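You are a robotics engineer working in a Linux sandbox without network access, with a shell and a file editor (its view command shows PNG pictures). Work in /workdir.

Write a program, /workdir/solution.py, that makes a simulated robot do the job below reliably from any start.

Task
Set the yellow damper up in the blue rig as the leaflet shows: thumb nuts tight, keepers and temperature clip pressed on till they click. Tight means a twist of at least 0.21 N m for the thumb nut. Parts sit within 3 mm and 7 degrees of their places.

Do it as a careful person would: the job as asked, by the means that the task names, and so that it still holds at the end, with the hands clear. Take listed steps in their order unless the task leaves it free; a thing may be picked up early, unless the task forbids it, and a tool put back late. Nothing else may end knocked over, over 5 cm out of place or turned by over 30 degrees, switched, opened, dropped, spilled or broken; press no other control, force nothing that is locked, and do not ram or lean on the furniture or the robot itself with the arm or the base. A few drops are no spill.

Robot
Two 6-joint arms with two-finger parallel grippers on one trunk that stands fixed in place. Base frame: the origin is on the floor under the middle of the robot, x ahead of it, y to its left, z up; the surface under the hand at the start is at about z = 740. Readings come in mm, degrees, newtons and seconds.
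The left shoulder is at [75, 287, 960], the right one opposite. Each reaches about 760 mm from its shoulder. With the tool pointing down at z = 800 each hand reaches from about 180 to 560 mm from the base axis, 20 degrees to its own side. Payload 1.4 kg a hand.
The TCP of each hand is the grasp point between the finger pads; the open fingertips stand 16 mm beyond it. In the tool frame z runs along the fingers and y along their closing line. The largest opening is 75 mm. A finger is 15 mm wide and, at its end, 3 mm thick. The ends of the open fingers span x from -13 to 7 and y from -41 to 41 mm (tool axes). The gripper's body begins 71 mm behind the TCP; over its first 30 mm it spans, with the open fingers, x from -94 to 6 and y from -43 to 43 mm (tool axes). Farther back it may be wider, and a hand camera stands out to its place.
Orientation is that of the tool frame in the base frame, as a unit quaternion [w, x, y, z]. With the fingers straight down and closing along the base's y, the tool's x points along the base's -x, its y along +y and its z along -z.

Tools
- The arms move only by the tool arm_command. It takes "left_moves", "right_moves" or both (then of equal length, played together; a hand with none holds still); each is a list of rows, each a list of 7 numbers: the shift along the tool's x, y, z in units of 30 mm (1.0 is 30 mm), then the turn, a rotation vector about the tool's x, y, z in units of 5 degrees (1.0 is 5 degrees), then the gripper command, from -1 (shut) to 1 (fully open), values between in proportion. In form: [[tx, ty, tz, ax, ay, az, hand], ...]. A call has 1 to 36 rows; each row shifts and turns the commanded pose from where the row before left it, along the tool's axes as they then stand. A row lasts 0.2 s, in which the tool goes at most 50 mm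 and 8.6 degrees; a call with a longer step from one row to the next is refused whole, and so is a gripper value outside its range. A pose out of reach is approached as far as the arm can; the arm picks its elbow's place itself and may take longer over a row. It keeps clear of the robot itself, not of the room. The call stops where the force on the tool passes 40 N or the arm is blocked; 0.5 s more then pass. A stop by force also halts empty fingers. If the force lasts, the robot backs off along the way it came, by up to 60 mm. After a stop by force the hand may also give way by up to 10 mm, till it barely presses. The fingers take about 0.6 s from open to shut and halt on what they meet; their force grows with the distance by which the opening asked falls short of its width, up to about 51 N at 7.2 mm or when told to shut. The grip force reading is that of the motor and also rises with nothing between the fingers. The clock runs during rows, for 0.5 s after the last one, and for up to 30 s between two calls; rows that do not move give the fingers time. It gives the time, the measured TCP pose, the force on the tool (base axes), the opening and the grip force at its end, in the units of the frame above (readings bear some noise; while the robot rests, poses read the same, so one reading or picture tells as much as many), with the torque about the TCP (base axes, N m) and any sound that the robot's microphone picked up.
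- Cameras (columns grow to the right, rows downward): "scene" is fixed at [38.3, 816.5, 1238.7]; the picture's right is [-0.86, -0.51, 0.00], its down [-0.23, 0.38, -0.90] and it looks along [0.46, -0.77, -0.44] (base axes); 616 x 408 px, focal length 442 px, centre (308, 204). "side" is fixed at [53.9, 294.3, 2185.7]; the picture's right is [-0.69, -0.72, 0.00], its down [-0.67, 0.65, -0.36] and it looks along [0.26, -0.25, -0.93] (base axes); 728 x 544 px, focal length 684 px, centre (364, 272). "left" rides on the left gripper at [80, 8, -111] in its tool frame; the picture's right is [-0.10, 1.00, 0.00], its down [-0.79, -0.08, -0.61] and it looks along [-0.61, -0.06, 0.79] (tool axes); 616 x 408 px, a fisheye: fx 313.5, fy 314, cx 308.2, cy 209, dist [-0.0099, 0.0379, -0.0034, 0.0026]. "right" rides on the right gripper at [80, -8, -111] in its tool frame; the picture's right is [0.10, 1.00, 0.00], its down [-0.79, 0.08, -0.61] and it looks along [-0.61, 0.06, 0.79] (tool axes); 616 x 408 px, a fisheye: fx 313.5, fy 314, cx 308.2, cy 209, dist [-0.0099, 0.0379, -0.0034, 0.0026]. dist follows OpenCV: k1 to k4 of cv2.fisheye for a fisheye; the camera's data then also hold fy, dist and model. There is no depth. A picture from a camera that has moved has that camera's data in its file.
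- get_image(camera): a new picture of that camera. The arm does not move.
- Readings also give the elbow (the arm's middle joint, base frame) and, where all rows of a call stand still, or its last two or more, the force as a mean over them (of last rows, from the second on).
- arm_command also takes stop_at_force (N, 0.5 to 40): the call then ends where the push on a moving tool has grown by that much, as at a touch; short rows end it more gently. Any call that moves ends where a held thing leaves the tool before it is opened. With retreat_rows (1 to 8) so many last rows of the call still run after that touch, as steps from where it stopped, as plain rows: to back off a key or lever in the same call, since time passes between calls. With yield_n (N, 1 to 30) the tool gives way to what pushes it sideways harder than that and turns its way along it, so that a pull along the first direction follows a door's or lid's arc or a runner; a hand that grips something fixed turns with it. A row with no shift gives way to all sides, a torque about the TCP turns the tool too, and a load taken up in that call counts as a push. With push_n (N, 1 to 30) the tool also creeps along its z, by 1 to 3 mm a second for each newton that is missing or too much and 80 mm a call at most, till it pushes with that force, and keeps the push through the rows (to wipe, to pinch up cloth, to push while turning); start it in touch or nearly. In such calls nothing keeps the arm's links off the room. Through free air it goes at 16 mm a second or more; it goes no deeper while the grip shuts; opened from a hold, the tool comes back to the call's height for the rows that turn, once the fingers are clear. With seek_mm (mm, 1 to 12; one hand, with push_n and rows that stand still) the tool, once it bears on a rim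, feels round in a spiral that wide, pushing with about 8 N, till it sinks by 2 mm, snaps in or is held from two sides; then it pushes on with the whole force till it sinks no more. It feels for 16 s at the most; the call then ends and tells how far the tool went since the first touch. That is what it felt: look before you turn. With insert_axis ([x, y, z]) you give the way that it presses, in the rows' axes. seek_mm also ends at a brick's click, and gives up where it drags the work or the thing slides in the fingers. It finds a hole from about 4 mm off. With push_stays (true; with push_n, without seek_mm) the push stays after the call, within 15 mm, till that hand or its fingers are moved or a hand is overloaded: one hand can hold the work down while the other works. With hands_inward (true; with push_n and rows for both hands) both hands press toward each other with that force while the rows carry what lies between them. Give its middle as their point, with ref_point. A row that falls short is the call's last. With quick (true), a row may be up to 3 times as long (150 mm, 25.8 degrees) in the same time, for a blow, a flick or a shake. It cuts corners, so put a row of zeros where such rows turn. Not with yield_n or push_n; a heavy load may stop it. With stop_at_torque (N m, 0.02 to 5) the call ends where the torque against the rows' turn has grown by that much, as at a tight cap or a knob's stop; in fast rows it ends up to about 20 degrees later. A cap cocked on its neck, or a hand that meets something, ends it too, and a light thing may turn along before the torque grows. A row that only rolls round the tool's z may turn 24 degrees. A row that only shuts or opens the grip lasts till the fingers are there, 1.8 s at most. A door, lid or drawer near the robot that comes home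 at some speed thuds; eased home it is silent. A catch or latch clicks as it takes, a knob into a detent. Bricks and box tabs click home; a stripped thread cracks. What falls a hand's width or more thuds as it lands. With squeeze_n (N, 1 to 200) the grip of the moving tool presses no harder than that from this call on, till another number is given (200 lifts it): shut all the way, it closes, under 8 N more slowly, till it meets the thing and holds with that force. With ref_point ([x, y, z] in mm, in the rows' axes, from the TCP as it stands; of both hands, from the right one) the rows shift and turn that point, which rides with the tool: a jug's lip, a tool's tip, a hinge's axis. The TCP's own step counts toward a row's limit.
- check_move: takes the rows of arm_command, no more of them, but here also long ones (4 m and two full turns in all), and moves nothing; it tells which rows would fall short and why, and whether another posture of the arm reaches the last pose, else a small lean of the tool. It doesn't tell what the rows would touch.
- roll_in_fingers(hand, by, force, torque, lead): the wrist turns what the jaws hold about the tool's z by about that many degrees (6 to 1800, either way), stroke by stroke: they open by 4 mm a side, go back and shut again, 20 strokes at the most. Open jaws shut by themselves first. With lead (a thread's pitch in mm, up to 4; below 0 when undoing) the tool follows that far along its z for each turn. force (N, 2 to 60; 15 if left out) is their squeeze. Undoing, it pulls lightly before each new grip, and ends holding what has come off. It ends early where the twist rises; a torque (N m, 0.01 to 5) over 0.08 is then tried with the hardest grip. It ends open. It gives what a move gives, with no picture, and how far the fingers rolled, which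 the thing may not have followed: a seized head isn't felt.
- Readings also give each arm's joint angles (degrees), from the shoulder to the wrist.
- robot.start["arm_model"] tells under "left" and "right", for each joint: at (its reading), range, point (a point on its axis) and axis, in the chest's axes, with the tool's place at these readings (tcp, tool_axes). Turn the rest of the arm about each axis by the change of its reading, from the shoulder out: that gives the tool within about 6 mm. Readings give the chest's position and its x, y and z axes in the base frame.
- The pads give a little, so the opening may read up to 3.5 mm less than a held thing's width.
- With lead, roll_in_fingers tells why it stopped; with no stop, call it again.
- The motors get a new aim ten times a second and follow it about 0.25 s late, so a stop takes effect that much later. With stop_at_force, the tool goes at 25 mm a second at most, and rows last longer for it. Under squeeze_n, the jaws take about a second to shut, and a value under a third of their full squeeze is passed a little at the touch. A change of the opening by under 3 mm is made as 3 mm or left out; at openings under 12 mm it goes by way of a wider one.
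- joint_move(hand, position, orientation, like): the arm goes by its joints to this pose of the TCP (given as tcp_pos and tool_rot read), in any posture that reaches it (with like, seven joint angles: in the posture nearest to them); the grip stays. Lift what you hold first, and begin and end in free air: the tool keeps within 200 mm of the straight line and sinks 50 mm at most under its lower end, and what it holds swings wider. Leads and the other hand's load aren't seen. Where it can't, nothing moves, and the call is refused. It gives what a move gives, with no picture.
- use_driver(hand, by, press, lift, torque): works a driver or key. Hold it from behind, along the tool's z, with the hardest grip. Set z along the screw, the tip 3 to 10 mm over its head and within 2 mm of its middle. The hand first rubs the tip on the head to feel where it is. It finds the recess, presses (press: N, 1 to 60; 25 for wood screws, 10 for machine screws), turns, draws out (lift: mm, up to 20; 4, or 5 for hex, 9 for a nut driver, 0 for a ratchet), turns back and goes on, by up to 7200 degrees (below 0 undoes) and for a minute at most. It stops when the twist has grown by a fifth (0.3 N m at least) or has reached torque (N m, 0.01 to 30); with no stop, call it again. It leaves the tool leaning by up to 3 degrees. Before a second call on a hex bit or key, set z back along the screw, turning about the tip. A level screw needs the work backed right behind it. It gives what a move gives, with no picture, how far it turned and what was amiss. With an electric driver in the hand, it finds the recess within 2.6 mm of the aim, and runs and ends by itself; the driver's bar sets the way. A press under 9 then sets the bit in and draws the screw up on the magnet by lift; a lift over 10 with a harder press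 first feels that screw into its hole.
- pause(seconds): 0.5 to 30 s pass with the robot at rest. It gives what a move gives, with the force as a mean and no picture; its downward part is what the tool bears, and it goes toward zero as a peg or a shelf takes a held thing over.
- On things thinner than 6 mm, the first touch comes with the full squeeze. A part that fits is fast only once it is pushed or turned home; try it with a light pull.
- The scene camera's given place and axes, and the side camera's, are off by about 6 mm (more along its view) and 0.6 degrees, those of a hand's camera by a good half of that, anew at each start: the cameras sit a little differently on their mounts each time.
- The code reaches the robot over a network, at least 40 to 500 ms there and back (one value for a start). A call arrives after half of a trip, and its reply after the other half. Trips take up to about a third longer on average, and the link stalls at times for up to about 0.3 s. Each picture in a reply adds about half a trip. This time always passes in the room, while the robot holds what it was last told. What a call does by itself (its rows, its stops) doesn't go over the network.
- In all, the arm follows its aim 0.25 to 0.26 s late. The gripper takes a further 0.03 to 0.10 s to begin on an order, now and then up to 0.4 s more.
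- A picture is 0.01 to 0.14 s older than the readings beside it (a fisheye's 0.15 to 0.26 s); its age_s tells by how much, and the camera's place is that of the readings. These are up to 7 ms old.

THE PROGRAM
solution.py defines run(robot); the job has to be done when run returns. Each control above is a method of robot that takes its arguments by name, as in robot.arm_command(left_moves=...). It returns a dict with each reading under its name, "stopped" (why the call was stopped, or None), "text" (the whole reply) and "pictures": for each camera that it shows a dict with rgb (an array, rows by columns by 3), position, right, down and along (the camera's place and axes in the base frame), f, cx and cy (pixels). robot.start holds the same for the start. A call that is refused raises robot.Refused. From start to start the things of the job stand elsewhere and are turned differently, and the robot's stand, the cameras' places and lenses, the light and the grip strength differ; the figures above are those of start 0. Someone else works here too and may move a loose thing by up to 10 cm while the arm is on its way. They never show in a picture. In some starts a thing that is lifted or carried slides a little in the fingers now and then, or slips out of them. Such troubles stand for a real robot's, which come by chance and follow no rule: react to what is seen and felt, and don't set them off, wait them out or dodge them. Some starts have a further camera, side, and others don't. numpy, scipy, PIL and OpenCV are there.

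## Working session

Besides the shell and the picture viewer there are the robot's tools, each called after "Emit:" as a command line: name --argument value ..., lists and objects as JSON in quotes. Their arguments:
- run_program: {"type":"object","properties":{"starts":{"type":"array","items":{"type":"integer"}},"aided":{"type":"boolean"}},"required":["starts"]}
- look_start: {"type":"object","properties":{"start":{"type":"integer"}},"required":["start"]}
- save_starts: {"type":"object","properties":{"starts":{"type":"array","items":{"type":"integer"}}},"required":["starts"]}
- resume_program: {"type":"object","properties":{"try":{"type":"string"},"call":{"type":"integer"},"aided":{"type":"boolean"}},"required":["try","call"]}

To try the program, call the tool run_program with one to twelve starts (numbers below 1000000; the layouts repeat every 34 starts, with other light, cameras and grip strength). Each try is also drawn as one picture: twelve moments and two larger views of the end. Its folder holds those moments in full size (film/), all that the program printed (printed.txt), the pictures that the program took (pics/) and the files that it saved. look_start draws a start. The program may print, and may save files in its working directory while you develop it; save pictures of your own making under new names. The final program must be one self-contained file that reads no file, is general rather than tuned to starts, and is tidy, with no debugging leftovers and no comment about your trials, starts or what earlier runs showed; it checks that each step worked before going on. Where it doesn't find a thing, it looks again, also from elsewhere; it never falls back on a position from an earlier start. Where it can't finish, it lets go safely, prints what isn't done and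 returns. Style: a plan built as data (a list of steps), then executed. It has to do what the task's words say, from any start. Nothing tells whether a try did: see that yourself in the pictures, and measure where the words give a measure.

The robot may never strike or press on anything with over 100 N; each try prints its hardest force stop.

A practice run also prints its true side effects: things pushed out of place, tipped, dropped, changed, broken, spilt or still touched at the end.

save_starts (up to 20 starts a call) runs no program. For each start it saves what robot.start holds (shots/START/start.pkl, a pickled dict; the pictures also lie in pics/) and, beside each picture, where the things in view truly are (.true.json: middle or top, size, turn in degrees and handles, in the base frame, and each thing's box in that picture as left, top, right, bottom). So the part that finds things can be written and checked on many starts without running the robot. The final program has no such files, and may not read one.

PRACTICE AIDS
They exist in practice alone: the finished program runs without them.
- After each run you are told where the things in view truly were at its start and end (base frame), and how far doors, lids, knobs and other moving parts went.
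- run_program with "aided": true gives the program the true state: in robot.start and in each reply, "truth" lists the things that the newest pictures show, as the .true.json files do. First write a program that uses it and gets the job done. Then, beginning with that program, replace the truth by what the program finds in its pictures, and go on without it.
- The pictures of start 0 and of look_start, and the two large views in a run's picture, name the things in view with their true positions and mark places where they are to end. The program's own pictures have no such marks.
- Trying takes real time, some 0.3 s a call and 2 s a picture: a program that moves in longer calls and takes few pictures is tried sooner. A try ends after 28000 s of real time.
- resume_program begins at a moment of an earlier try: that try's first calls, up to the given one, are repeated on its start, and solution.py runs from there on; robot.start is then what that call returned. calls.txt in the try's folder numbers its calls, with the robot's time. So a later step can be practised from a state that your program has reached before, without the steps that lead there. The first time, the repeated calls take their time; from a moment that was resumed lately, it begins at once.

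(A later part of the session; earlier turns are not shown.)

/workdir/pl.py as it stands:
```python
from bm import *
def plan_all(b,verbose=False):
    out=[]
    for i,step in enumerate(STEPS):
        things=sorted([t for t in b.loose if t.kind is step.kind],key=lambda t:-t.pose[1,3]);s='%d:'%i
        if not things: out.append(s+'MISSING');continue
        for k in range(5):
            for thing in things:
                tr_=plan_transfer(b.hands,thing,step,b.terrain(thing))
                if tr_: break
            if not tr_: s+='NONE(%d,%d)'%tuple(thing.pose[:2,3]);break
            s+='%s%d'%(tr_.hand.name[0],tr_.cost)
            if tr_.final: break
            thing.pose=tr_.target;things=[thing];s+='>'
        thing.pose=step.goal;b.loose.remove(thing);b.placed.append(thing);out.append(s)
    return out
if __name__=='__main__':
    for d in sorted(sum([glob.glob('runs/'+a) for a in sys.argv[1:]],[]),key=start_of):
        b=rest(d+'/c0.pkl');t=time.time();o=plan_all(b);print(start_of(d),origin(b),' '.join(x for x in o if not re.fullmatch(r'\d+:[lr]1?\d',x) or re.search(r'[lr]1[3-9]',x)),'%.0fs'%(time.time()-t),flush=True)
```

Emit:
run_program --starts '[13,14,15,16,17,18,20,21,23,25,26,27]' --aided true

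```text
start 13: the program ran to its end; ended at 2031 s after 1071 calls; force stops 0; side effects: none; picture: runs/039_start13/film.png
truly, at the start (base frame, mm): load cell middle [629.0, 101.0, 775.0], turned -98.0 degrees; crosshead block middle [629.0, -368.0, 775.0], turned -89.0 degrees; test damper middle [318.0, 74.0, 758.0], turned -88.0 degrees; eye spacer middle [440.0, 505.0, 746.0], turned -35.0 degrees; eye bush middle [327.0, 279.0, 753.0], turned 106.0 degrees; eye washer middle [420.0, 369.0, 760.0], turned -115.0 degrees; load weight middle [321.0, -156.0, 747.0], turned 10.0 degrees; eye spacer middle [630.0, -154.0, 746.0], turned -24.0 degrees; eye bush middle [649.0, -98.0, 753.0], turned 33.0 degrees; eye washer middle [395.0, 315.0, 760.0], turned -115.0 degrees; load weight middle [345.0, -422.0, 747.0], turned 33.0 degrees; stroke sensor middle [378.0, 37.0, 748.0], turned -93.0 degrees; load saddle middle [395.0, -242.0, 762.0], turned 16.0 degrees; thumb nut middle [618.0, 325.0, 748.0], turned -166.0 degrees; sensor keeper middle [703.0, 382.0, 747.0], turned -118.0 degrees; thumb nut middle [615.0, -445.0, 748.0], turned -148.0 degrees
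truly, at the end (base frame, mm): load cell middle [514.0, 206.0, 795.0], turned -92.0 degrees; crosshead block middle [514.0, -88.0, 795.0], turned -89.0 degrees; test damper middle [514.0, 49.0, 802.0], turned -90.0 degrees; eye spacer middle [513.0, 174.0, 786.0], turned -81.0 degrees; eye bush middle [514.0, 175.0, 806.0], turned 107.0 degrees; eye washer middle [513.0, 175.0, 821.0], turned -44.0 degrees; load weight middle [515.0, 55.0, 839.0], turned 41.0 degrees; eye spacer middle [514.0, -76.0, 786.0], turned -39.0 degrees; eye bush middle [515.0, -75.0, 806.0], turned 25.0 degrees; eye washer middle [514.0, -75.0, 821.0], turned 99.0 degrees; load weight middle [515.0, 56.0, 853.0], turned 153.0 degrees; stroke sensor middle [450.0, 20.0, 778.0], turned -90.0 degrees; load saddle middle [515.0, 55.0, 842.0], turned 90.0 degrees; thumb nut middle [514.0, 175.0, 831.0], turned -84.0 degrees; sensor keeper middle [449.0, 120.0, 790.0], turned -86.0 degrees; thumb nut middle [514.0, -75.0, 831.0], turned 27.0 degrees
bush in the eye on the load cell pin: it doesn't sit in its place
bush in the eye on the crosshead pin: it has slid too far in the fingers
placed 18 cpu 57

start 14: the program ran to its end; ended at 2706 s after 1314 calls; force stops 0; side effects: none; picture: runs/039_start14/film.png
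truly, at the start (base frame, mm): load cell middle [605.0, 341.0, 775.0], turned 123.0 degrees; crosshead block middle [369.0, -278.0, 775.0], turned -174.0 degrees; test damper middle [329.0, -11.0, 758.0], turned 88.0 degrees; eye spacer middle [447.0, 519.0, 746.0], turned 21.0 degrees; eye bush middle [321.0, 448.0, 753.0], turned 62.0 degrees; eye washer middle [441.0, 408.0, 760.0], turned -71.0 degrees; load weight middle [533.0, -290.0, 747.0], turned -15.0 degrees; eye spacer middle [262.0, -51.0, 746.0], turned -18.0 degrees; eye bush middle [402.0, -211.0, 753.0], turned -27.0 degrees; eye washer middle [461.0, 351.0, 760.0], turned -71.0 degrees; load weight middle [319.0, -421.0, 747.0], turned 69.0 degrees; stroke sensor middle [396.0, 75.0, 748.0], turned 79.0 degrees; load saddle middle [718.0, -234.0, 762.0], turned -117.0 degrees; thumb nut middle [397.0, 253.0, 748.0], turned 47.0 degrees; sensor keeper middle [265.0, 147.0, 747.0], turned -137.0 degrees; thumb nut middle [662.0, -362.0, 748.0], turned 118.0 degrees
truly, at the end (base frame, mm): load cell middle [514.0, 206.0, 795.0], turned -92.0 degrees; crosshead block middle [515.0, -88.0, 795.0], turned -90.0 degrees; test damper middle [514.0, 50.0, 802.0], turned -90.0 degrees; eye spacer middle [513.0, 175.0, 786.0], turned -26.0 degrees; eye bush middle [513.0, 175.0, 806.0], turned -72.0 degrees; eye washer middle [513.0, 175.0, 821.0], turned -1.0 degrees; load weight middle [515.0, 56.0, 839.0], turned 1.0 degrees; eye spacer middle [514.0, -75.0, 786.0], turned -92.0 degrees; eye bush middle [514.0, -75.0, 806.0], turned -63.0 degrees; eye washer middle [515.0, -75.0, 821.0], turned 4.0 degrees; load weight middle [514.0, 55.0, 853.0], turned -170.0 degrees; stroke sensor middle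 [449.0, 19.0, 778.0], turned -90.0 degrees; load saddle middle [515.0, 55.0, 842.0], turned -90.0 degrees; thumb nut middle [514.0, 175.0, 831.0], turned 163.0 degrees; sensor keeper middle [449.0, 120.0, 790.0], turned -121.0 degrees; thumb nut middle [515.0, -75.0, 831.0], turned -120.0 degrees
damper on both pins: something is in the hand's way
bush in the eye on the load cell pin: it doesn't sit in its place
bush in the eye on the load cell pin: it doesn't sit in its place
bush in the eye on the load cell pin: it doesn't sit in its place
bush in the eye on the load cell pin: it doesn't sit in its place
bush in the eye on the crosshead pin: it isn't where it was
bush in the eye on the crosshead pin: it doesn't sit in its place
placed 18 cpu 69

start 15: the program ran to its end; ended at 892 s after 529 calls; force stops 0; side effects: none; picture: runs/039_start15/film.png
truly, at the start (base frame, mm): load cell middle [637.0, 449.0, 775.0], turned 86.0 degrees; crosshead block middle [721.0, -313.0, 775.0], turned 79.0 degrees; test damper middle [428.0, -20.0, 758.0], turned -100.0 degrees; eye spacer middle [461.0, 424.0, 746.0], turned -165.0 degrees; eye bush middle [360.0, 387.0, 753.0], turned 11.0 degrees; eye washer middle [534.0, 459.0, 760.0], turned -68.0 degrees; load weight middle [389.0, -291.0, 747.0], turned -30.0 degrees; eye spacer middle [471.0, -205.0, 746.0], turned 109.0 degrees; eye bush middle [506.0, -78.0, 753.0], turned 80.0 degrees; eye washer middle [557.0, 404.0, 760.0], turned -68.0 degrees; load weight middle [630.0, -419.0, 747.0], turned 12.0 degrees; stroke sensor middle [510.0, 85.0, 748.0], turned 85.0 degrees; load saddle middle [575.0, -214.0, 762.0], turned 0.0 degrees; thumb nut middle [366.0, 271.0, 748.0],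 turned -57.0 degrees; sensor keeper middle [717.0, 220.0, 747.0], turned 166.0 degrees; thumb nut middle [525.0, -330.0, 748.0], turned -101.0 degrees
truly, at the end (base frame, mm): load cell middle [616.0, 256.0, 795.0], turned -88.0 degrees; crosshead block middle [615.0, -37.0, 795.0], turned -89.0 degrees; test damper middle [614.0, 100.0, 802.0], turned -90.0 degrees; eye spacer middle [617.0, 224.0, 786.0], turned 165.0 degrees; eye bush middle [616.0, 225.0, 825.0], turned -89.0 degrees; eye washer middle [534.0, 459.0, 760.0], turned -68.0 degrees; load weight middle [389.0, -291.0, 747.0], turned -30.0 degrees; eye spacer middle [615.0, -25.0, 786.0], turned 154.0 degrees; eye bush middle [506.0, -78.0, 753.0], turned 80.0 degrees; eye washer middle [557.0, 404.0, 760.0], turned -68.0 degrees; load weight middle [630.0, -419.0, 747.0], turned 12.0 degrees; stroke sensor middle [510.0, 85.0, 748.0], turned 85.0 degrees; load saddle middle [575.0, -214.0, 762.0], turned 0.0 degrees; thumb nut middle [366.0, 271.0, 748.0], turned -57.0 degrees; sensor keeper middle [717.0, 220.0, 747.0], turned 166.0 degrees; thumb nut middle [525.0, -330.0, 748.0], turned -101.0 degrees
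bush in the eye on the load cell pin: it doesn't sit in its place
bush in the eye on the load cell pin: it doesn't sit in its place
bush in the eye on the load cell pin: it doesn't sit in its place
bush in the eye on the load cell pin: it doesn't sit in its place
bush in the eye on the load cell pin: it doesn't sit in its place
bush in the eye on the load cell pin: it doesn't sit in its place
FAILED 5
placed 5 cpu 47

start 16: the program ran to its end; ended at 1781 s after 1033 calls; force stops 11, the hardest at 49 N; side effects: none; picture: runs/039_start16/film.png
truly, at the start (base frame, mm): load cell middle [612.0, 429.0, 775.0], turned 172.0 degrees; crosshead block middle [545.0, -318.0, 775.0], turned -11.0 degrees; test damper middle [242.0, 81.0, 758.0], turned -105.0 degrees; eye spacer middle [238.0, 261.0, 746.0], turned -176.0 degrees; eye bush middle [508.0, 423.0, 753.0], turned 67.0 degrees; eye washer middle [351.0, 377.0, 760.0], turned -75.0 degrees; load weight middle [443.0, -429.0, 747.0], turned -94.0 degrees; eye spacer middle [314.0, -118.0, 746.0], turned 72.0 degrees; eye bush middle [542.0, -189.0, 753.0], turned 79.0 degrees; eye washer middle [366.0, 319.0, 760.0], turned -75.0 degrees; load weight middle [432.0, -325.0, 747.0], turned -65.0 degrees; stroke sensor middle [341.0, 49.0, 748.0], turned -91.0 degrees; load saddle middle [295.0, -406.0, 762.0], turned -37.0 degrees; thumb nut middle [471.0, 352.0, 748.0], turned -39.0 degrees; sensor keeper middle [224.0, 342.0, 747.0], turned 93.0 degrees; thumb nut middle [250.0, -241.0, 748.0], turned 58.0 degrees
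truly, at the end (base frame, mm): load cell middle [464.0, 206.0, 795.0], turned -91.0 degrees; crosshead block middle [465.0, -88.0, 795.0], turned -91.0 degrees; test damper middle [465.0, 49.0, 802.0], turned -89.0 degrees; eye spacer middle [464.0, 174.0, 786.0], turned -150.0 degrees; eye bush middle [464.0, 174.0, 806.0], turned -33.0 degrees; eye washer middle [463.0, 174.0, 821.0], turned 135.0 degrees; load weight middle [443.0, -429.0, 747.0], turned -94.0 degrees; eye spacer middle [465.0, -75.0, 786.0], turned 44.0 degrees; eye bush middle [465.0, -75.0, 806.0], turned 88.0 degrees; eye washer middle [465.0, -75.0, 821.0], turned -143.0 degrees; load weight middle [432.0, -325.0, 747.0], turned -65.0 degrees; stroke sensor middle [400.0, 20.0, 778.0], turned -90.0 degrees; load saddle middle [295.0, -406.0, 762.0], turned -37.0 degrees; thumb nut middle [464.0, 175.0, 831.0], turned 40.0 degrees; sensor keeper middle [399.0, 120.0, 790.0], turned 108.0 degrees; thumb nut middle [465.0, -75.0, 831.0], turned -132.0 degrees
bush in the eye on the load cell pin: it doesn't sit in its place
bush in the eye on the crosshead pin: it doesn't sit in its place
bush in the eye on the crosshead pin: it doesn't sit in its place
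bush in the eye on the crosshead pin: it doesn't sit in its place
keeper on the left stud: it didn't click
keeper on the left stud: it didn't click
keeper on the left stud: it didn't click
keeper on the left stud: it didn't click
keeper on the left stud: it didn't click
keeper on the left stud: it didn't click
FAILED 12
placed 12 cpu 56

start 17: the program ran to its end; ended at 1539 s after 893 calls; force stops 0; side effects: none; picture: runs/039_start17/film.png
truly, at the start (base frame, mm): load cell middle [637.0, 316.0, 775.0], turned -113.0 degrees; crosshead block middle [484.0, -261.0, 775.0], turned -38.0 degrees; test damper middle [242.0, 266.0, 758.0], turned 85.0 degrees; eye spacer middle [363.0, 391.0, 746.0], turned -34.0 degrees; eye bush middle [421.0, 470.0, 753.0], turned -72.0 degrees; eye washer middle [533.0, 432.0, 760.0], turned -101.0 degrees; load weight middle [287.0, -392.0, 747.0], turned -29.0 degrees; eye spacer middle [227.0, -117.0, 746.0], turned -111.0 degrees; eye bush middle [200.0, -234.0, 753.0], turned 92.0 degrees; eye washer middle [522.0, 373.0, 760.0], turned -101.0 degrees; load weight middle [560.0, -92.0, 747.0], turned 78.0 degrees; stroke sensor middle [344.0, -32.0, 748.0], turned -78.0 degrees; load saddle middle [305.0, -237.0, 762.0], turned 91.0 degrees; thumb nut middle [326.0, 114.0, 748.0], turned 179.0 degrees; sensor keeper middle [331.0, 294.0, 747.0], turned 18.0 degrees; thumb nut middle [222.0, -316.0, 748.0], turned 126.0 degrees
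truly, at the end (base frame, mm): load cell middle [465.0, 256.0, 795.0], turned -91.0 degrees; crosshead block middle [466.0, -37.0, 795.0], turned -91.0 degrees; test damper middle [460.0, 104.0, 802.0], turned -90.0 degrees; eye spacer middle [465.0, 225.0, 786.0], turned -93.0 degrees; eye bush middle [421.0, 470.0, 753.0], turned -72.0 degrees; eye washer middle [533.0, 432.0, 760.0], turned -101.0 degrees; load weight middle [287.0, -392.0, 747.0], turned -29.0 degrees; eye spacer middle [466.0, -25.0, 786.0], turned 164.0 degrees; eye bush middle [200.0, -234.0, 753.0], turned 92.0 degrees; eye washer middle [522.0, 373.0, 760.0], turned -101.0 degrees; load weight middle [560.0, -92.0, 747.0], turned 78.0 degrees; stroke sensor middle [344.0, -32.0, 748.0], turned -78.0 degrees; load saddle middle [305.0, -237.0, 762.0], turned 91.0 degrees; thumb nut middle [326.0, 114.0, 748.0], turned 179.0 degrees; sensor keeper middle [331.0, 294.0, 747.0], turned 18.0 degrees; thumb nut middle [222.0, -316.0, 748.0], turned 126.0 degrees
spacer on the crosshead pin: stopped in row 6 (right hand): the held thing left the tool; the commanded pose is now the measured one
damper on both pins: it doesn't sit in its place
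damper on both pins: it is nowhere to be seen
damper on both pins: it is nowhere to be seen
damper on both pins: it is nowhere to be seen
damper on both pins: it is nowhere to be seen
damper on both pins: it is nowhere to be seen
FAILED 4
placed 4 cpu 96

start 18: the program ran to its end; ended at 1689 s after 808 calls; force stops 0; side effects: none; picture: runs/039_start18/film.png
truly, at the start (base frame, mm): load cell middle [343.0, 420.0, 775.0], turned 176.0 degrees; crosshead block middle [669.0, -129.0, 775.0], turned 98.0 degrees; test damper middle [285.0, 44.0, 758.0], turned -85.0 degrees; eye spacer middle [267.0, 334.0, 746.0], turned 111.0 degrees; eye bush middle [372.0, 493.0, 753.0], turned -133.0 degrees; eye washer middle [490.0, 447.0, 760.0], turned -108.0 degrees; load weight middle [400.0, -208.0, 747.0], turned 31.0 degrees; eye spacer middle [363.0, -5.0, 746.0], turned -168.0 degrees; eye bush middle [722.0, -297.0, 753.0], turned 109.0 degrees; eye washer middle [471.0, 390.0, 760.0], turned -108.0 degrees; load weight middle [566.0, -381.0, 747.0], turned -142.0 degrees; stroke sensor middle [373.0, 169.0, 748.0], turned 88.0 degrees; load saddle middle [501.0, -214.0, 762.0], turned -76.0 degrees; thumb nut middle [419.0, 564.0, 748.0], turned 67.0 degrees; sensor keeper middle [606.0, 48.0, 747.0], turned -76.0 degrees; thumb nut middle [594.0, -243.0, 748.0], turned -100.0 degrees
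truly, at the end (base frame, mm): load cell middle [514.0, 256.0, 795.0], turned -92.0 degrees; crosshead block middle [514.0, -38.0, 795.0], turned -89.0 degrees; test damper middle [513.0, 100.0, 802.0], turned -90.0 degrees; eye spacer middle [513.0, 225.0, 786.0], turned 31.0 degrees; eye bush middle [513.0, 225.0, 806.0], turned 148.0 degrees; eye washer middle [513.0, 225.0, 821.0], turned -161.0 degrees; load weight middle [400.0, -208.0, 747.0], turned 31.0 degrees; eye spacer middle [515.0, -25.0, 786.0], turned 178.0 degrees; eye bush middle [514.0, -25.0, 806.0], turned 125.0 degrees; eye washer middle [514.0, -25.0, 821.0], turned -46.0 degrees; load weight middle [566.0, -381.0, 747.0], turned -142.0 degrees; stroke sensor middle [449.0, 70.0, 778.0], turned -90.0 degrees; load saddle middle [501.0, -214.0, 762.0], turned -76.0 degrees; thumb nut middle [514.0, 225.0, 831.0], turned 119.0 degrees; sensor keeper middle [606.0, 48.0, 747.0], turned -76.0 degrees; thumb nut middle [514.0, -25.0, 831.0], turned 28.0 degrees
bush in the eye on the crosshead pin: it doesn't sit in its place
keeper on the right stud: no hand can take it
keeper on the right stud: no hand can take it
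keeper on the right stud: no hand can take it
keeper on the right stud: no hand can take it
keeper on the right stud: no hand can take it
keeper on the right stud: no hand can take it
FAILED 13
placed 13 cpu 56

start 20: the program ran to its end; ended at 3260 s after 1853 calls; force stops 0; side effects: none; picture: runs/039_start20/film.png
truly, at the start (base frame, mm): load cell middle [573.0, 467.0, 775.0], turned 80.0 degrees; crosshead block middle [308.0, -262.0, 775.0], turned 145.0 degrees; test damper middle [215.0, 38.0, 758.0], turned -86.0 degrees; eye spacer middle [279.0, 463.0, 746.0], turned 33.0 degrees; eye bush middle [260.0, 287.0, 753.0], turned 50.0 degrees; eye washer middle [404.0, 487.0, 760.0], turned -60.0 degrees; load weight middle [193.0, -388.0, 747.0], turned 150.0 degrees; eye spacer middle [457.0, -206.0, 746.0], turned -76.0 degrees; eye bush middle [213.0, -208.0, 753.0], turned -66.0 degrees; eye washer middle [434.0, 435.0, 760.0], turned -60.0 degrees; load weight middle [485.0, -274.0, 747.0], turned -20.0 degrees; stroke sensor middle [269.0, 119.0, 748.0], turned -89.0 degrees; load saddle middle [390.0, -364.0, 762.0], turned 134.0 degrees; thumb nut middle [353.0, 364.0, 748.0], turned 169.0 degrees; sensor keeper middle [592.0, 311.0, 747.0], turned -10.0 degrees; thumb nut middle [217.0, -275.0, 748.0], turned -44.0 degrees
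truly, at the end (base frame, mm): load cell middle [414.0, 256.0, 795.0], turned -92.0 degrees; crosshead block middle [415.0, -37.0, 795.0], turned -90.0 degrees; test damper middle [414.0, 100.0, 802.0], turned -90.0 degrees; eye spacer middle [414.0, 225.0, 786.0], turned -59.0 degrees; eye bush middle [414.0, 225.0, 806.0], turned 22.0 degrees; eye washer middle [414.0, 225.0, 821.0], turned -105.0 degrees; load weight middle [193.0, -388.0, 747.0], turned 150.0 degrees; eye spacer middle [415.0, -25.0, 786.0], turned -60.0 degrees; eye bush middle [414.0, -25.0, 806.0], turned 58.0 degrees; eye washer middle [415.0, -25.0, 821.0], turned 137.0 degrees; load weight middle [485.0, -274.0, 747.0], turned -20.0 degrees; stroke sensor middle [349.0, 70.0, 778.0], turned -90.0 degrees; load saddle middle [390.0, -364.0, 762.0], turned 134.0 degrees; thumb nut middle [414.0, 225.0, 831.0], turned -146.0 degrees; sensor keeper middle [592.0, 311.0, 747.0], turned -10.0 degrees; thumb nut middle [415.0, -25.0, 831.0], turned -174.0 degrees
bush in the eye on the crosshead pin: it doesn't sit in its place
bush in the eye on the crosshead pin: it doesn't sit in its place
washer on the load cell pin: something is in the hand's way
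washer on the load cell pin: something is in the hand's way
washer on the load cell pin: something is in the hand's way
washer on the load cell pin: something is in the hand's way
washer on the load cell pin: something is in the hand's way
keeper on the right stud: it is nowhere to be seen
keeper on the right stud: it is nowhere to be seen
keeper on the right stud: it is nowhere to be seen
keeper on the right stud: it is nowhere to be seen
keeper on the right stud: it is nowhere to be seen
keeper on the right stud: it is nowhere to be seen
FAILED 13
placed 13 cpu 99

start 21: the program ran to its end; ended at 496 s after 276 calls; force stops 0; side effects: none; picture: runs/039_start21/film.png
truly, at the start (base frame, mm): load cell middle [621.0, 481.0, 775.0], turned 117.0 degrees; crosshead block middle [622.0, -274.0, 775.0], turned 8.0 degrees; test damper middle [219.0, 129.0, 758.0], turned -69.0 degrees; eye spacer middle [459.0, 496.0, 746.0], turned 75.0 degrees; eye bush middle [519.0, 431.0, 753.0], turned 59.0 degrees; eye washer middle [304.0, 410.0, 760.0], turned -109.0 degrees; load weight middle [482.0, -181.0, 747.0], turned -7.0 degrees; eye spacer middle [297.0, -231.0, 746.0], turned -151.0 degrees; eye bush middle [215.0, -184.0, 753.0], turned 125.0 degrees; eye washer middle [284.0, 354.0, 760.0], turned -109.0 degrees; load weight middle [369.0, -183.0, 747.0], turned -105.0 degrees; stroke sensor middle [320.0, 130.0, 748.0], turned -90.0 degrees; load saddle middle [323.0, -325.0, 762.0], turned -119.0 degrees; thumb nut middle [283.0, 493.0, 748.0], turned -127.0 degrees; sensor keeper middle [354.0, 153.0, 747.0], turned -152.0 degrees; thumb nut middle [267.0, -113.0, 748.0], turned 133.0 degrees
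truly, at the end (base frame, mm): load cell middle [465.0, 306.0, 795.0], turned -90.0 degrees; crosshead block middle [465.0, 13.0, 795.0], turned -90.0 degrees; test damper middle [219.0, 129.0, 758.0], turned -69.0 degrees; eye spacer middle [465.0, 275.0, 786.0], turned 45.0 degrees; eye bush middle [519.0, 431.0, 753.0], turned 59.0 degrees; eye washer middle [304.0, 410.0, 760.0], turned -109.0 degrees; load weight middle [482.0, -181.0, 747.0], turned -7.0 degrees; eye spacer middle [465.0, 26.0, 786.0], turned 180.0 degrees; eye bush middle [215.0, -184.0, 753.0], turned 125.0 degrees; eye washer middle [284.0, 354.0, 760.0], turned -109.0 degrees; load weight middle [369.0, -183.0, 747.0], turned -105.0 degrees; stroke sensor middle [320.0, 130.0, 748.0], turned -90.0 degrees; load saddle middle [323.0, -325.0, 762.0], turned -119.0 degrees; thumb nut middle [283.0, 493.0, 748.0], turned -127.0 degrees; sensor keeper middle [354.0, 153.0, 747.0], turned -152.0 degrees; thumb nut middle [267.0, -113.0, 748.0], turned 133.0 degrees
damper on both pins: no hand can take it
damper on both pins: no hand can take it
damper on both pins: no hand can take it
damper on both pins: no hand can take it
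damper on both pins: no hand can take it
damper on both pins: no hand can take it
FAILED 4
placed 4 cpu 39

start 23: the program ran to its end; ended at 2076 s after 1185 calls; force stops 0; side effects: none; picture: runs/039_start23/film.png
truly, at the start (base frame, mm): load cell middle [566.0, 425.0, 775.0], turned 23.0 degrees; crosshead block middle [465.0, -221.0, 775.0], turned 129.0 degrees; test damper middle [252.0, 130.0, 758.0], turned -90.0 degrees; eye spacer middle [591.0, 211.0, 746.0], turned 159.0 degrees; eye bush middle [333.0, 597.0, 753.0], turned 22.0 degrees; eye washer middle [399.0, 484.0, 760.0], turned -56.0 degrees; load weight middle [269.0, -293.0, 747.0], turned 69.0 degrees; eye spacer middle [284.0, -45.0, 746.0], turned 96.0 degrees; eye bush middle [577.0, -244.0, 753.0], turned 65.0 degrees; eye washer middle [433.0, 434.0, 760.0], turned -56.0 degrees; load weight middle [356.0, -170.0, 747.0], turned -27.0 degrees; stroke sensor middle [335.0, 98.0, 748.0], turned -97.0 degrees; load saddle middle [580.0, -110.0, 762.0], turned 89.0 degrees; thumb nut middle [343.0, 272.0, 748.0], turned -85.0 degrees; sensor keeper middle [324.0, 518.0, 747.0], turned -59.0 degrees; thumb nut middle [584.0, -62.0, 748.0], turned 20.0 degrees
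truly, at the end (base frame, mm): load cell middle [464.0, 306.0, 795.0], turned -92.0 degrees; crosshead block middle [465.0, 13.0, 795.0], turned -90.0 degrees; test damper middle [464.0, 149.0, 802.0], turned -90.0 degrees; eye spacer middle [464.0, 275.0, 786.0], turned 159.0 degrees; eye bush middle [464.0, 275.0, 806.0], turned -63.0 degrees; eye washer middle [464.0, 275.0, 821.0], turned -107.0 degrees; load weight middle [465.0, 156.0, 853.0], turned 114.0 degrees; eye spacer middle [464.0, 25.0, 786.0], turned 138.0 degrees; eye bush middle [464.0, 25.0, 806.0], turned 86.0 degrees; eye washer middle [465.0, 25.0, 821.0], turned -68.0 degrees; load weight middle [465.0, 156.0, 839.0], turned 19.0 degrees; stroke sensor middle [399.0, 120.0, 778.0], turned -90.0 degrees; load saddle middle [465.0, 155.0, 842.0], turned 90.0 degrees; thumb nut middle [464.0, 275.0, 831.0], turned 64.0 degrees; sensor keeper middle [399.0, 220.0, 790.0], turned -164.0 degrees; thumb nut middle [465.0, 25.0, 831.0], turned 110.0 degrees
bush in the eye on the load cell pin: it doesn't sit in its place
bush in the eye on the load cell pin: it doesn't sit in its place
bush in the eye on the load cell pin: it doesn't sit in its place
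bush in the eye on the load cell pin: it doesn't sit in its place
bush in the eye on the crosshead pin: it doesn't sit in its place
bush in the eye on the crosshead pin: it doesn't sit in its place
placed 18 cpu 62

start 25: the program ran to its end; ended at 1831 s after 1005 calls; force stops 0; side effects: none; picture: runs/039_start25/film.png
truly, at the start (base frame, mm): load cell middle [631.0, 474.0, 775.0], turned 145.0 degrees; crosshead block middle [688.0, -155.0, 775.0], turned -179.0 degrees; test damper middle [330.0, 27.0, 758.0], turned -88.0 degrees; eye spacer middle [335.0, 369.0, 746.0], turned -148.0 degrees; eye bush middle [600.0, 368.0, 753.0], turned 22.0 degrees; eye washer middle [496.0, 461.0, 760.0], turned -110.0 degrees; load weight middle [418.0, -178.0, 747.0], turned 51.0 degrees; eye spacer middle [430.0, -253.0, 746.0], turned 78.0 degrees; eye bush middle [344.0, -175.0, 753.0], turned -79.0 degrees; eye washer middle [476.0, 405.0, 760.0], turned -110.0 degrees; load weight middle [552.0, -342.0, 747.0], turned -115.0 degrees; stroke sensor middle [419.0, 168.0, 748.0], turned -93.0 degrees; load saddle middle [481.0, -446.0, 762.0], turned 135.0 degrees; thumb nut middle [374.0, 497.0, 748.0], turned -80.0 degrees; sensor keeper middle [451.0, 337.0, 747.0], turned -88.0 degrees; thumb nut middle [528.0, -262.0, 748.0], turned -80.0 degrees
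truly, at the end (base frame, mm): load cell middle [565.0, 256.0, 795.0], turned -91.0 degrees; crosshead block middle [565.0, -38.0, 795.0], turned -91.0 degrees; test damper middle [565.0, 99.0, 802.0], turned -89.0 degrees; eye spacer middle [564.0, 225.0, 786.0], turned 152.0 degrees; eye bush middle [564.0, 225.0, 806.0], turned -25.0 degrees; eye washer middle [563.0, 225.0, 821.0], turned -162.0 degrees; load weight middle [418.0, -178.0, 747.0], turned 51.0 degrees; eye spacer middle [565.0, -25.0, 786.0], turned 120.0 degrees; eye bush middle [566.0, -26.0, 806.0], turned -121.0 degrees; eye washer middle [566.0, -26.0, 821.0], turned -39.0 degrees; load weight middle [552.0, -342.0, 747.0], turned -115.0 degrees; stroke sensor middle [499.0, 70.0, 778.0], turned -90.0 degrees; load saddle middle [481.0, -446.0, 762.0], turned 135.0 degrees; thumb nut middle [564.0, 225.0, 831.0], turned -43.0 degrees; sensor keeper middle [499.0, 170.0, 790.0], turned -104.0 degrees; thumb nut middle [566.0, -25.0, 831.0], turned 44.0 degrees
load cell on its pad: it isn't where it was
crosshead on the carriage: it isn't where it was
crosshead on the carriage: stopped in row 15 (right hand): the arm was blocked; the commanded pose is now the measured one
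crosshead on the carriage: it isn't where it was
bush in the eye on the load cell pin: it doesn't sit in its place
bush in the eye on the crosshead pin: it doesn't sit in its place
keeper on the right stud: no hand can take it
keeper on the right stud: no hand can take it
keeper on the right stud: no hand can take it
keeper on the right stud: no hand can take it
keeper on the right stud: no hand can take it
keeper on the right stud: no hand can take it
FAILED 13
placed 13 cpu 94

start 26: the program ran to its end; ended at 2218 s after 1125 calls; force stops 1, the hardest at 44 N; side effects: none; picture: runs/039_start26/film.png
truly, at the start (base frame, mm): load cell middle [273.0, 423.0, 775.0], turned -14.0 degrees; crosshead block middle [385.0, -183.0, 775.0], turned -26.0 degrees; test damper middle [267.0, 126.0, 758.0], turned -89.0 degrees; eye spacer middle [256.0, 585.0, 746.0], turned 172.0 degrees; eye bush middle [560.0, 116.0, 753.0], turned 59.0 degrees; eye washer middle [498.0, 493.0, 760.0], turned -111.0 degrees; load weight middle [274.0, -208.0, 747.0], turned 152.0 degrees; eye spacer middle [377.0, -254.0, 746.0], turned 90.0 degrees; eye bush middle [570.0, -113.0, 753.0], turned -101.0 degrees; eye washer middle [476.0, 438.0, 760.0], turned -111.0 degrees; load weight middle [449.0, -283.0, 747.0], turned 107.0 degrees; stroke sensor middle [340.0, 156.0, 748.0], turned -86.0 degrees; load saddle middle [238.0, -305.0, 762.0], turned -124.0 degrees; thumb nut middle [405.0, 481.0, 748.0], turned 158.0 degrees; sensor keeper middle [254.0, 328.0, 747.0], turned 146.0 degrees; thumb nut middle [307.0, -61.0, 748.0], turned -31.0 degrees
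truly, at the end (base frame, mm): load cell middle [464.0, 306.0, 795.0], turned -92.0 degrees; crosshead block middle [465.0, 13.0, 795.0], turned -90.0 degrees; test damper middle [464.0, 149.0, 802.0], turned -90.0 degrees; eye spacer middle [463.0, 275.0, 786.0], turned 97.0 degrees; eye bush middle [463.0, 275.0, 806.0], turned 26.0 degrees; eye washer middle [464.0, 276.0, 821.0], turned 140.0 degrees; load weight middle [464.0, 155.0, 839.0], turned -149.0 degrees; eye spacer middle [464.0, 25.0, 786.0], turned 104.0 degrees; eye bush middle [464.0, 25.0, 806.0], turned -71.0 degrees; eye washer middle [464.0, 25.0, 821.0], turned 148.0 degrees; load weight middle [464.0, 155.0, 853.0], turned 122.0 degrees; stroke sensor middle [399.0, 120.0, 778.0], turned -90.0 degrees; load saddle middle [465.0, 154.0, 842.0], turned -90.0 degrees; thumb nut middle [464.0, 275.0, 831.0], turned -116.0 degrees; sensor keeper middle [399.0, 220.0, 790.0], turned -123.0 degrees; thumb nut middle [465.0, 25.0, 831.0], turned 127.0 degrees
crosshead on the carriage: stopped in row 4 (right hand): the force on the tool passed its limit at 44 N (the readings are from after the stop); the commanded pose is now the measured one
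crosshead on the carriage: it wouldn't go on
placed 18 cpu 64

start 27: the program ran to its end; ended at 1556 s after 774 calls; force stops 1, the hardest at 43 N; side effects: none; picture: runs/039_start27/film.png
truly, at the start (base frame, mm): load cell middle [610.0, 401.0, 775.0], turned -112.0 degrees; crosshead block middle [503.0, -235.0, 775.0], turned 89.0 degrees; test damper middle [265.0, 98.0, 758.0], turned -85.0 degrees; eye spacer middle [592.0, 301.0, 746.0], turned -148.0 degrees; eye bush middle [282.0, 396.0, 753.0], turned 102.0 degrees; eye washer middle [395.0, 471.0, 760.0], turned -110.0 degrees; load weight middle [341.0, -400.0, 747.0], turned 61.0 degrees; eye spacer middle [581.0, -179.0, 746.0], turned -130.0 degrees; eye bush middle [585.0, -42.0, 753.0], turned -53.0 degrees; eye washer middle [374.0, 415.0, 760.0], turned -110.0 degrees; load weight middle [312.0, -95.0, 747.0], turned -164.0 degrees; stroke sensor middle [333.0, 66.0, 748.0], turned -98.0 degrees; load saddle middle [482.0, -385.0, 762.0], turned -127.0 degrees; thumb nut middle [298.0, 482.0, 748.0], turned -7.0 degrees; sensor keeper middle [327.0, 320.0, 747.0], turned -139.0 degrees; thumb nut middle [263.0, -177.0, 748.0], turned -69.0 degrees
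truly, at the end (base frame, mm): load cell middle [466.0, 256.0, 795.0], turned -88.0 degrees; crosshead block middle [465.0, -37.0, 795.0], turned -90.0 degrees; test damper middle [465.0, 100.0, 802.0], turned -90.0 degrees; eye spacer middle [467.0, 225.0, 786.0], turned -160.0 degrees; eye bush middle [466.0, 225.0, 806.0], turned -60.0 degrees; eye washer middle [467.0, 225.0, 821.0], turned 131.0 degrees; load weight middle [341.0, -400.0, 747.0], turned 61.0 degrees; eye spacer middle [465.0, -24.0, 786.0], turned -115.0 degrees; eye bush middle [465.0, -25.0, 806.0], turned -60.0 degrees; eye washer middle [465.0, -25.0, 821.0], turned 165.0 degrees; load weight middle [312.0, -95.0, 747.0], turned -164.0 degrees; stroke sensor middle [333.0, 66.0, 748.0], turned -98.0 degrees; load saddle middle [482.0, -385.0, 762.0], turned -127.0 degrees; thumb nut middle [467.0, 226.0, 838.0], turned -1.0 degrees; sensor keeper middle [327.0, 320.0, 747.0], turned -139.0 degrees; thumb nut middle [265.0, -177.0, 748.0], turned -65.0 degrees
spacer on the crosshead pin: it isn't where it was
thumb nut tight on the load cell pin: something is in the hand's way
thumb nut tight on the load cell pin: stopped in row 11 (left hand): the force on the tool passed its limit at 43 N (the readings are from after the stop); the commanded pose is now the measured one
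thumb nut tight on the load cell pin: it has slid too far in the fingers
thumb nut tight on the load cell pin: something is in the hand's way
thumb nut tight on the load cell pin: something is in the hand's way
thumb nut tight on the load cell pin: something is in the hand's way
FAILED 9
placed 9 cpu 53
```

```bash
cd /workdir
for s in 13 15 23; do echo "--- $s"; awk '/== bush/{p=1} /== washer/{p=0} p' runs/039_start$s/log.txt | grep -v -e ' rig step' -e 'base step' | cut -c1-150 | head -32; done
```

```text
--- 13
[340 630] == bush in the eye on the load cell pin left 4.06 29 True 0.00 pitch 15.00 at [ 0.  0. 30.] [-187.94  250.56   -0.  ]
[344 638] pick look step [ 1.29  0.32  0.04 -0.    0.    0.  ] sup 0.49 n 187
[351 651] shut 27.70 29 [-0.68  0.52 -0.18  0.14  0.33 -0.07]
[356 658] held step [ 0.35 -0.46  0.03  0.53  0.6  -0.  ] sup 0.59 n 142
[361 665] held step [ 0.35 -0.45  0.11  0.76  0.86  0.01] sup 0.61 n 144
[368 677] dip [-0.09  0.12  0.  ] [ 3.76 -0.22  0.03 -0.83] -> [-1.44  0.76 -8.34] [-2.6  0.6  0.5]
[369 680] down [-0.15  0.93 16.32 -0.17 -0.14  0.58] [ 0.9  1.6 11.1]
[374 686] after step [ 0.15  0.38 -1.46 -0.11  0.01 -0.  ] sup 0.27 n 68
[383 704] after step [ 0.38  0.72  0.3  -0.19  0.08  0.  ] sup 0.25 n 222
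[383 704] after step [ 0.38  0.72  0.3  -0.19  0.08  0.  ] sup 0.25 n 222
[383 704] SETBACK it doesn't sit in its place
[391 715] on pins? [0.24, 0.26, 0.23, 0.3, 0.3, 0.59, 0.59, 0.58, 0.38, 0.38, 0.36, 0.14, 0.15, 0.12]
[391 715] == bush in the eye on the load cell pin left 3.95 29 True 0.00 pitch 22.82 at [ 0.  0. 30.] [ -1.6  148.17  69.13]
[395 724] pick look step [ 0.11 -0.39  0.27  0.    0.   -0.  ] sup 0.58 n 159
[400 732] shut 27.70 29 [ 0.47  0.07 -1.12 -0.02  0.1   0.1 ]
[401 734] down [ 0.52  0.08  6.31 -0.06 -0.22  0.01] [0.3 0.  2.1]
[406 740] after step [-0.3   0.05 -0.03 -0.02 -0.11 -0.  ] sup 0.57 n 103
[406 740] STEP 5 ok cpu 2.92 [([513.0, 176.0, 806.0], 107.0, 0, [793.0, 820.0]), ([649.0, -98.0, 753.0], 33.0, 0, [740.0, 767.0])]
[406 740] checkpoint c6
[406 740] == bush in the eye on the crosshead pin right 11.36 29 True 0.00 pitch 45.00 at [ 0.  0. 24.] [ 134.55 -125.71   -0.  ]
[412 758] pick look step [ 0.51 -0.74 -0.27 -0.    0.    0.  ] sup 0.65 n 201
[418 768] shut 27.70 29 [-0.65  0.32 -0.11  1.01 -0.22  0.29]
[423 775] held step [-2.76 -1.83  2.63 -0.21 -0.09  0.  ] sup 0.68 n 146
[423 775] SETBACK it has slid too far in the fingers
[429 785] held step [-0.1  -0.04  0.   -0.05  0.   -0.  ] sup 0.67 n 146
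[432 790] dip [0.27 0.2  0.  ] [ 4.33 -0.08 -0.19 -0.08] -> [ 1.47  0.21 -0.73] [-0.7  0.4  4.1]
[435 795] == bush in the eye on the crosshead pin right 2.96 29 True 0.00 pitch 22.50 at [ 0.  0. 24.] [ -18.48 -319.49    0.  ]
[439 801] pick look step [ 4.5   2.48 -0.86 -0.    0.   -0.  ] sup 0.61 n 192
[453 826] shut 27.70 29 [ 0.89  0.17 -0.35 -0.19 -0.64  0.02]
[458 833] held step [ 0.51  0.39  0.8  -0.15  0.45  0.  ] sup 0.66 n 140
[466 845] held step [ 0.53  0.39  0.83 -0.05  0.28 -0.  ] sup 0.66 n 140
[474 859] dip [-0.16 -0.13  0.  ] [ 4.98 -0.27  0.18 -0.19] -> [-1.5  -0.51 -5.52] [-0.7 -0.9  0.8]
--- 15
[318 580] == bush in the eye on the load cell pin left 7.15 29 True 0.00 pitch 37.50 at [ 0.  0. 30.] [-255.3   309.94    0.  ]
[322 588] pick look step [ 0.45 -0.39 -0.41 -0.    0.    0.  ] sup 0.66 n 196
[327 596] shut 27.30 29 [ 0.52 -0.37 -0.09  0.07  0.16 -0.16]
[332 606] held step [-0.24 -0.    0.33  0.56  0.57  0.  ] sup 0.70 n 148
[339 615] held step [-0.18 -0.09  0.31  0.5   0.55  0.  ] sup 0.68 n 148
[353 638] dip [-0.62  0.15  0.  ] [5.22 0.2  0.52 0.5 ] -> [ -1.92  -0.33 -16.58] [-1.  -1.1  0.5]
[354 640] down [-0.86 -0.54 19.09 -0.91 -0.19  0.32] [2.  0.9 6. ]
[359 646] after step [-0.03  0.15 -3.38 -0.07 -0.04  0.  ] sup 0.29 n 66
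[367 658] after step [-0.86 -1.26 -2.54  0.32 -0.23  0.  ] sup 0.26 n 139
[367 658] after step [-0.86 -1.26 -2.54  0.32 -0.23  0.  ] sup 0.26 n 139
[367 658] SETBACK it doesn't sit in its place
[375 670] on pins? [0.18, 0.21, 0.19, 0.27, 0.26, 0.26, 0.64, 0.64, 0.27, 0.2, 0.14, 0.1, 0.1, 0.08]
[375 670] == bush in the eye on the load cell pin left 7.40 29 True 0.00 pitch 38.98 at [ 0.  0. 30.] [  0.87 146.46  71.4 ]
[379 676] pick look step [-0.16  0.44 -0.11 -0.   -0.   -0.  ] sup 0.62 n 197
[386 687] shut 27.00 29 [-0.3   0.33 -0.17 -0.15 -0.48 -0.06]
[387 689] down [ 0.2  -0.12 17.92 -0.11 -0.09  0.17] [-3.   0.9  8.5]
[392 695] after step [ 0.    0.26 -2.2  -0.04 -0.04  0.  ] sup 0.28 n 68
[400 706] after step [-0.61 -1.33 -1.91  0.3  -0.17  0.  ] sup 0.22 n 140
[400 706] after step [-0.61 -1.33 -1.91  0.3  -0.17  0.  ] sup 0.22 n 140
[400 706] SETBACK it doesn't sit in its place
[408 718] on pins? [0.17, 0.2, 0.18, 0.23, 0.24, 0.26, 0.57, 0.57, 0.23, 0.24, 0.14, 0.13, 0.1, 0.12]
[408 718] == bush in the eye on the load cell pin left 7.59 29 True 0.00 pitch 38.80 at [-0.  0. 30.] [  1.39 146.42  71.23]
[412 726] pick look step [-0.47  0.92  0.07 -0.   -0.   -0.  ] sup 0.62 n 199
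[420 738] shut 27.00 29 [ 0.72 -0.1  -1.12  0.57 -0.38 -0.07]
[421 740] down [-0.19  0.2  18.07  0.08  0.04  0.04] [-3.1  0.9  5.6]
[426 746] after step [-0.05  0.25 -0.98 -0.07 -0.01 -0.  ] sup 0.16 n 68
[434 756] after step [-0.07  0.05 -2.49 -0.02 -0.03 -0.  ] sup 0.21 n 132
[434 756] after step [-0.07  0.05 -2.49 -0.02 -0.03 -0.  ] sup 0.21 n 132
[434 756] SETBACK it doesn't sit in its place
[442 767] on pins? [0.24, 0.18, 0.17, 0.26, 0.26, 0.27, 0.63, 0.62, 0.29, 0.22, 0.14, 0.13, 0.1, 0.14]
[442 767] == bush in the eye on the load cell pin left 7.93 29 True 0.00 pitch 38.80 at [-0.  0. 30.] [  1.15 146.75  71.21]
[446 772] pick look step [ 0.6   0.32  0.4  -0.   -0.   -0.  ] sup 0.63 n 197
--- 23
[259 450] == bush in the eye on the load cell pin left 2.90 29 True 0.00 pitch 15.00 at [ 0.  0. 28.] [-131.68  470.38    0.  ]
[264 463] pick look step [-0.07  0.38 -0.02  0.    0.   -0.  ] sup 0.59 n 183
[267 468] shut 27.90 29 [ 0.04  0.05 -0.85 -0.11 -0.09  0.13]
[272 477] held step [-0.17 -0.4  -0.14  0.39  0.41  0.  ] sup 0.69 n 140
[275 480] held step [-0.15 -0.35 -0.11  0.5   0.55  0.  ] sup 0.69 n 139
[278 484] dip [-0.11 -0.37  0.  ] [ 2.78 -0.18  0.08 -0.07] -> [-0.28 -0.29 -6.23] [-0.1 -0.9  0.4]
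[279 487] down [ 0.21  0.02 18.45 -0.13  0.24  0.23] [ 0.8 -0.3 11.9]
[284 493] after step [-0.    0.03 -0.37 -0.01 -0.01 -0.  ] sup 0.31 n 70
[292 507] after step [-0.37 -0.63  2.84  0.14 -0.07  0.  ] sup 0.33 n 236
[292 507] after step [-0.37 -0.63  2.84  0.14 -0.07  0.  ] sup 0.33 n 236
[292 507] SETBACK it doesn't sit in its place
[300 519] on pins? [0.25, 0.26, 0.32, 0.32, 0.33, 0.6, 0.59, 0.59, 0.59, 0.27, 0.21, 0.19, 0.16, 0.19]
[300 519] == bush in the eye on the load cell pin left 2.99 29 True 0.00 pitch 14.22 at [-0.  0. 28.] [ -0.85 146.95  70.67]
[304 524] pick look step [ 0.22  0.27  0.17 -0.    0.    0.  ] sup 0.59 n 184
[307 529] shut 27.90 29 [-0.28  0.29  0.15 -0.05 -0.11  0.14]
[308 531] down [ 0.53 -0.03 17.6  -0.   -0.07 -0.  ] [-0.7 -0.1 11.3]
[313 536] after step [-0.    0.42  0.38 -0.09 -0.02 -0.  ] sup 0.30 n 109
[321 550] after step [-0.52  0.14  4.78 -0.02 -0.08  0.  ] sup 0.36 n 236
[321 550] after step [-0.52  0.14  4.78 -0.02 -0.08  0.  ] sup 0.36 n 236
[321 550] SETBACK it doesn't sit in its place
[330 567] on pins? [0.37, 0.33, 0.35, 0.34, 0.55, 0.56, 0.56, 0.57, 0.52, 0.45, 0.35, 0.27, 0.19, 0.16]
[330 567] == bush in the eye on the load cell pin left 3.06 29 True 0.00 pitch 14.35 at [ 0.  0. 28.] [ -0.52 146.88  71.18]
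[334 576] pick look step [-0.33  0.15 -0.05  0.   -0.   -0.  ] sup 0.63 n 183
[337 581] shut 28.20 29 [ 0.74 -0.27  0.11 -0.   -0.16  0.11]
[338 583] down [-0.13  0.01 17.93  0.    0.02  0.  ] [ 0.7  0.7 12.4]
[343 588] after step [ 0.31  0.46 -0.1  -0.09  0.07  0.  ] sup 0.31 n 109
[351 603] after step [-0.26  0.28  4.35  0.03 -0.02  0.  ] sup 0.33 n 236
[351 603] after step [-0.26  0.28  4.35  0.03 -0.02  0.  ] sup 0.33 n 236
[351 603] SETBACK it doesn't sit in its place
[359 615] on pins? [0.32, 0.28, 0.32, 0.33, 0.33, 0.56, 0.56, 0.56, 0.53, 0.41, 0.4, 0.22, 0.19, 0.2]
[359 615] == bush in the eye on the load cell pin left 3.34 29 True 0.00 pitch 14.55 at [-0.  0. 28.] [ -0.86 146.6   71.44]
[363 623] pick look step [ 0.69  0.44  0.   -0.    0.    0.  ] sup 0.63 n 186
```

```bash
cd /workdir; for s in 13 14 15 16 17 18 20 23 25 26 27; do echo "--- $s $(grep -c "sit in its place" runs/039_start$s/printed.txt)"; awk '/== damper/{p=1} /== bush/{p=0} p' runs/039_start$s/log.txt | grep -v -e ' rig step' -e 'base step' -e checkpoint -e missing | grep -e '==' -e ' dip ' -e after -e STEP -e held | tail -5 | uniq | cut -c1-130 ; done
```

```text
--- 13 1
[319 594] held step [-0.03  0.05 -0.32  0.06 -0.02  0.04] sup 0.50 n 284
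[329 611] dip [ 0.33 -0.07  0.  ] [ 2.65 -0.26  0.09 -0.12] -> [-0.82  0.42  0.64] [-1.  -0.8 -0.9]
[340 630] after step [-0.65  1.38  1.15  0.13 -0.05 -0.08] sup 0.55 n 518
[340 630] STEP 4 ok cpu 3.46 [([514.0, 51.0, 802.0], -90.0, 0, [784.0, 820.0])]
--- 14 5
[370 768] held step [ 0.31 -0.41  0.57  0.    0.02  0.21] sup 0.66 n 184
[374 776] dip [-0.18  0.04  0.  ] [ 2.48  0.14  0.45 -0.12] -> [-0.69 -1.22 -0.15] [-3.8  1.4 -3.9]
[385 797] after step [-0.74 -1.2   0.03  0.19 -0.1   0.02] sup 0.60 n 515
[385 797] STEP 4 ok cpu 4.70 [([514.0, 49.0, 802.0], -90.0, 0, [784.0, 820.0])]
--- 15 6
[294 540] held step [-0.23  0.57 -0.16 -0.86  0.1  -0.16] sup 0.54 n 430
[307 561] dip [-0.05  1.04  0.  ] [2.63 0.42 0.44 0.31] -> [0.47 0.9  1.9 ] [-5.4  2.1 -3.5]
[318 580] after step [-1.42 -0.25 -0.31  0.02 -0.12  0.88] sup 0.58 n 705
[318 580] STEP 4 ok cpu 3.43 [([613.0, 99.0, 802.0], -89.0, 0, [784.0, 820.0])]
--- 16 4
[255 440] held step [ 0.04  0.23  0.26 -0.06  0.04  0.14] sup 0.52 n 297
[274 469] dip [-1.14  0.67  0.  ] [ 2.99 -0.11  0.23  0.11] -> [-1.2   0.7   0.41] [-0.9 -0.1 -3.2]
[285 485] after step [-1.35  0.74  0.24  0.13  0.   -0.08] sup 0.69 n 506
[285 485] STEP 4 ok cpu 3.30 [([464.0, 50.0, 802.0], -90.0, 0, [784.0, 820.0])]
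--- 17 1
[403 684] after step [-4.46  1.24 -3.25  0.06 -0.15  0.48] sup 0.47 n 685
[411 698] after step [-3.47 -0.18 -5.79 -0.11 -0.12 -0.66] sup 0.30 n 638
[891 1529] STEP 4 FAILED cpu 65.98 [([460.0, 104.0, 802.0], -90.0, 0, [784.0, 820.0])]
--- 18 1
[300 604] held step [ 0.07 -0.23 -0.44  0.1   0.01  0.01] sup 0.50 n 271
[307 617] dip [ 0.08 -0.26  0.  ] [ 2.56  0.21  0.39 -0.02] -> [ 0.06  0.23 -0.6 ] [-5.9  0.6 -4.8]
[318 635] after step [-0.35 -0.95  0.58  0.09 -0.04 -0.31] sup 0.65 n 533
[318 635] STEP 4 ok cpu 3.29 [([514.0, 98.0, 802.0], -90.0, 0, [784.0, 820.0])]
--- 20 2
[355 646] held step [-0.2   0.49  0.38  0.2   0.01 -0.13] sup 0.55 n 244
[365 663] dip [-0.26  0.18  0.  ] [ 2.7  -0.26  0.14  0.1 ] -> [-0.76  1.18  0.19] [-2.6 -3.4 -3.1]
[376 680] after step [-1.04  2.44  0.15 -0.08  0.05  0.47] sup 0.68 n 399
[376 680] STEP 4 ok cpu 4.86 [([414.0, 102.0, 802.0], -90.0, 0, [784.0, 820.0])]
--- 23 6
[238 418] held step [-0.18 -0.04  0.12  0.15 -0.05 -0.11] sup 0.54 n 248
[248 434] dip [-0.3  -0.45  0.  ] [2.71 0.07 0.04 0.08] -> [ 1.8  -0.72  0.22] [-1.   0.4 -2.4]
[259 450] after step [ 1.25 -0.57  0.52 -0.26 -0.06  0.33] sup 0.69 n 505
[259 450] STEP 4 ok cpu 3.19 [([466.0, 149.0, 802.0], -90.0, 0, [784.0, 820.0])]
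--- 25 2
[390 722] held step [ 0.16  0.36 -0.43  0.4   0.04  0.04] sup 0.47 n 292
[395 730] dip [-0.44 -0.4   0.  ] [ 4.94  0.11  0.11 -0.16] -> [-0.63 -0.39  0.11] [-6.   1.2 -4.1]
[406 747] after step [ 0.12 -0.69  1.75  0.08 -0.26 -0.06] sup 0.49 n 533
[406 747] STEP 4 ok cpu 3.17 [([565.0, 98.0, 802.0], -90.0, 0, [784.0, 820.0])]
--- 26 0
[410 759] held step [ 0.43 -0.03 -0.17  0.12  0.05 -0.04] sup 0.55 n 278
[416 770] dip [ 0.47 -0.39  0.  ] [ 1.77 -0.14  0.1   0.11] -> [ 0.32 -1.16  0.78] [-1.8  0.3 -1.3]
[427 789] after step [ 0.16 -0.19  0.8  -0.16 -0.19 -0.06] sup 0.74 n 549
[427 789] STEP 4 ok cpu 3.19 [([464.0, 150.0, 802.0], -90.0, 0, [784.0, 820.0])]
--- 27 0
[286 593] held step [ 0.09  0.01  0.16  0.15  0.04 -0.04] sup 0.55 n 245
[292 604] dip [0.51 0.12 0.  ] [ 1.76 -0.1  -0.07 -0.02] -> [ 2.63 -0.35  0.99] [ 1.1 -0.6 -1.1]
[303 624] after step [ 2.57 -0.02  0.48 -0.15  0.03  0.07] sup 0.67 n 586
[303 624] STEP 4 ok cpu 3.41 [([467.0, 100.0, 802.0], -90.0, 0, [784.0, 820.0])]
```

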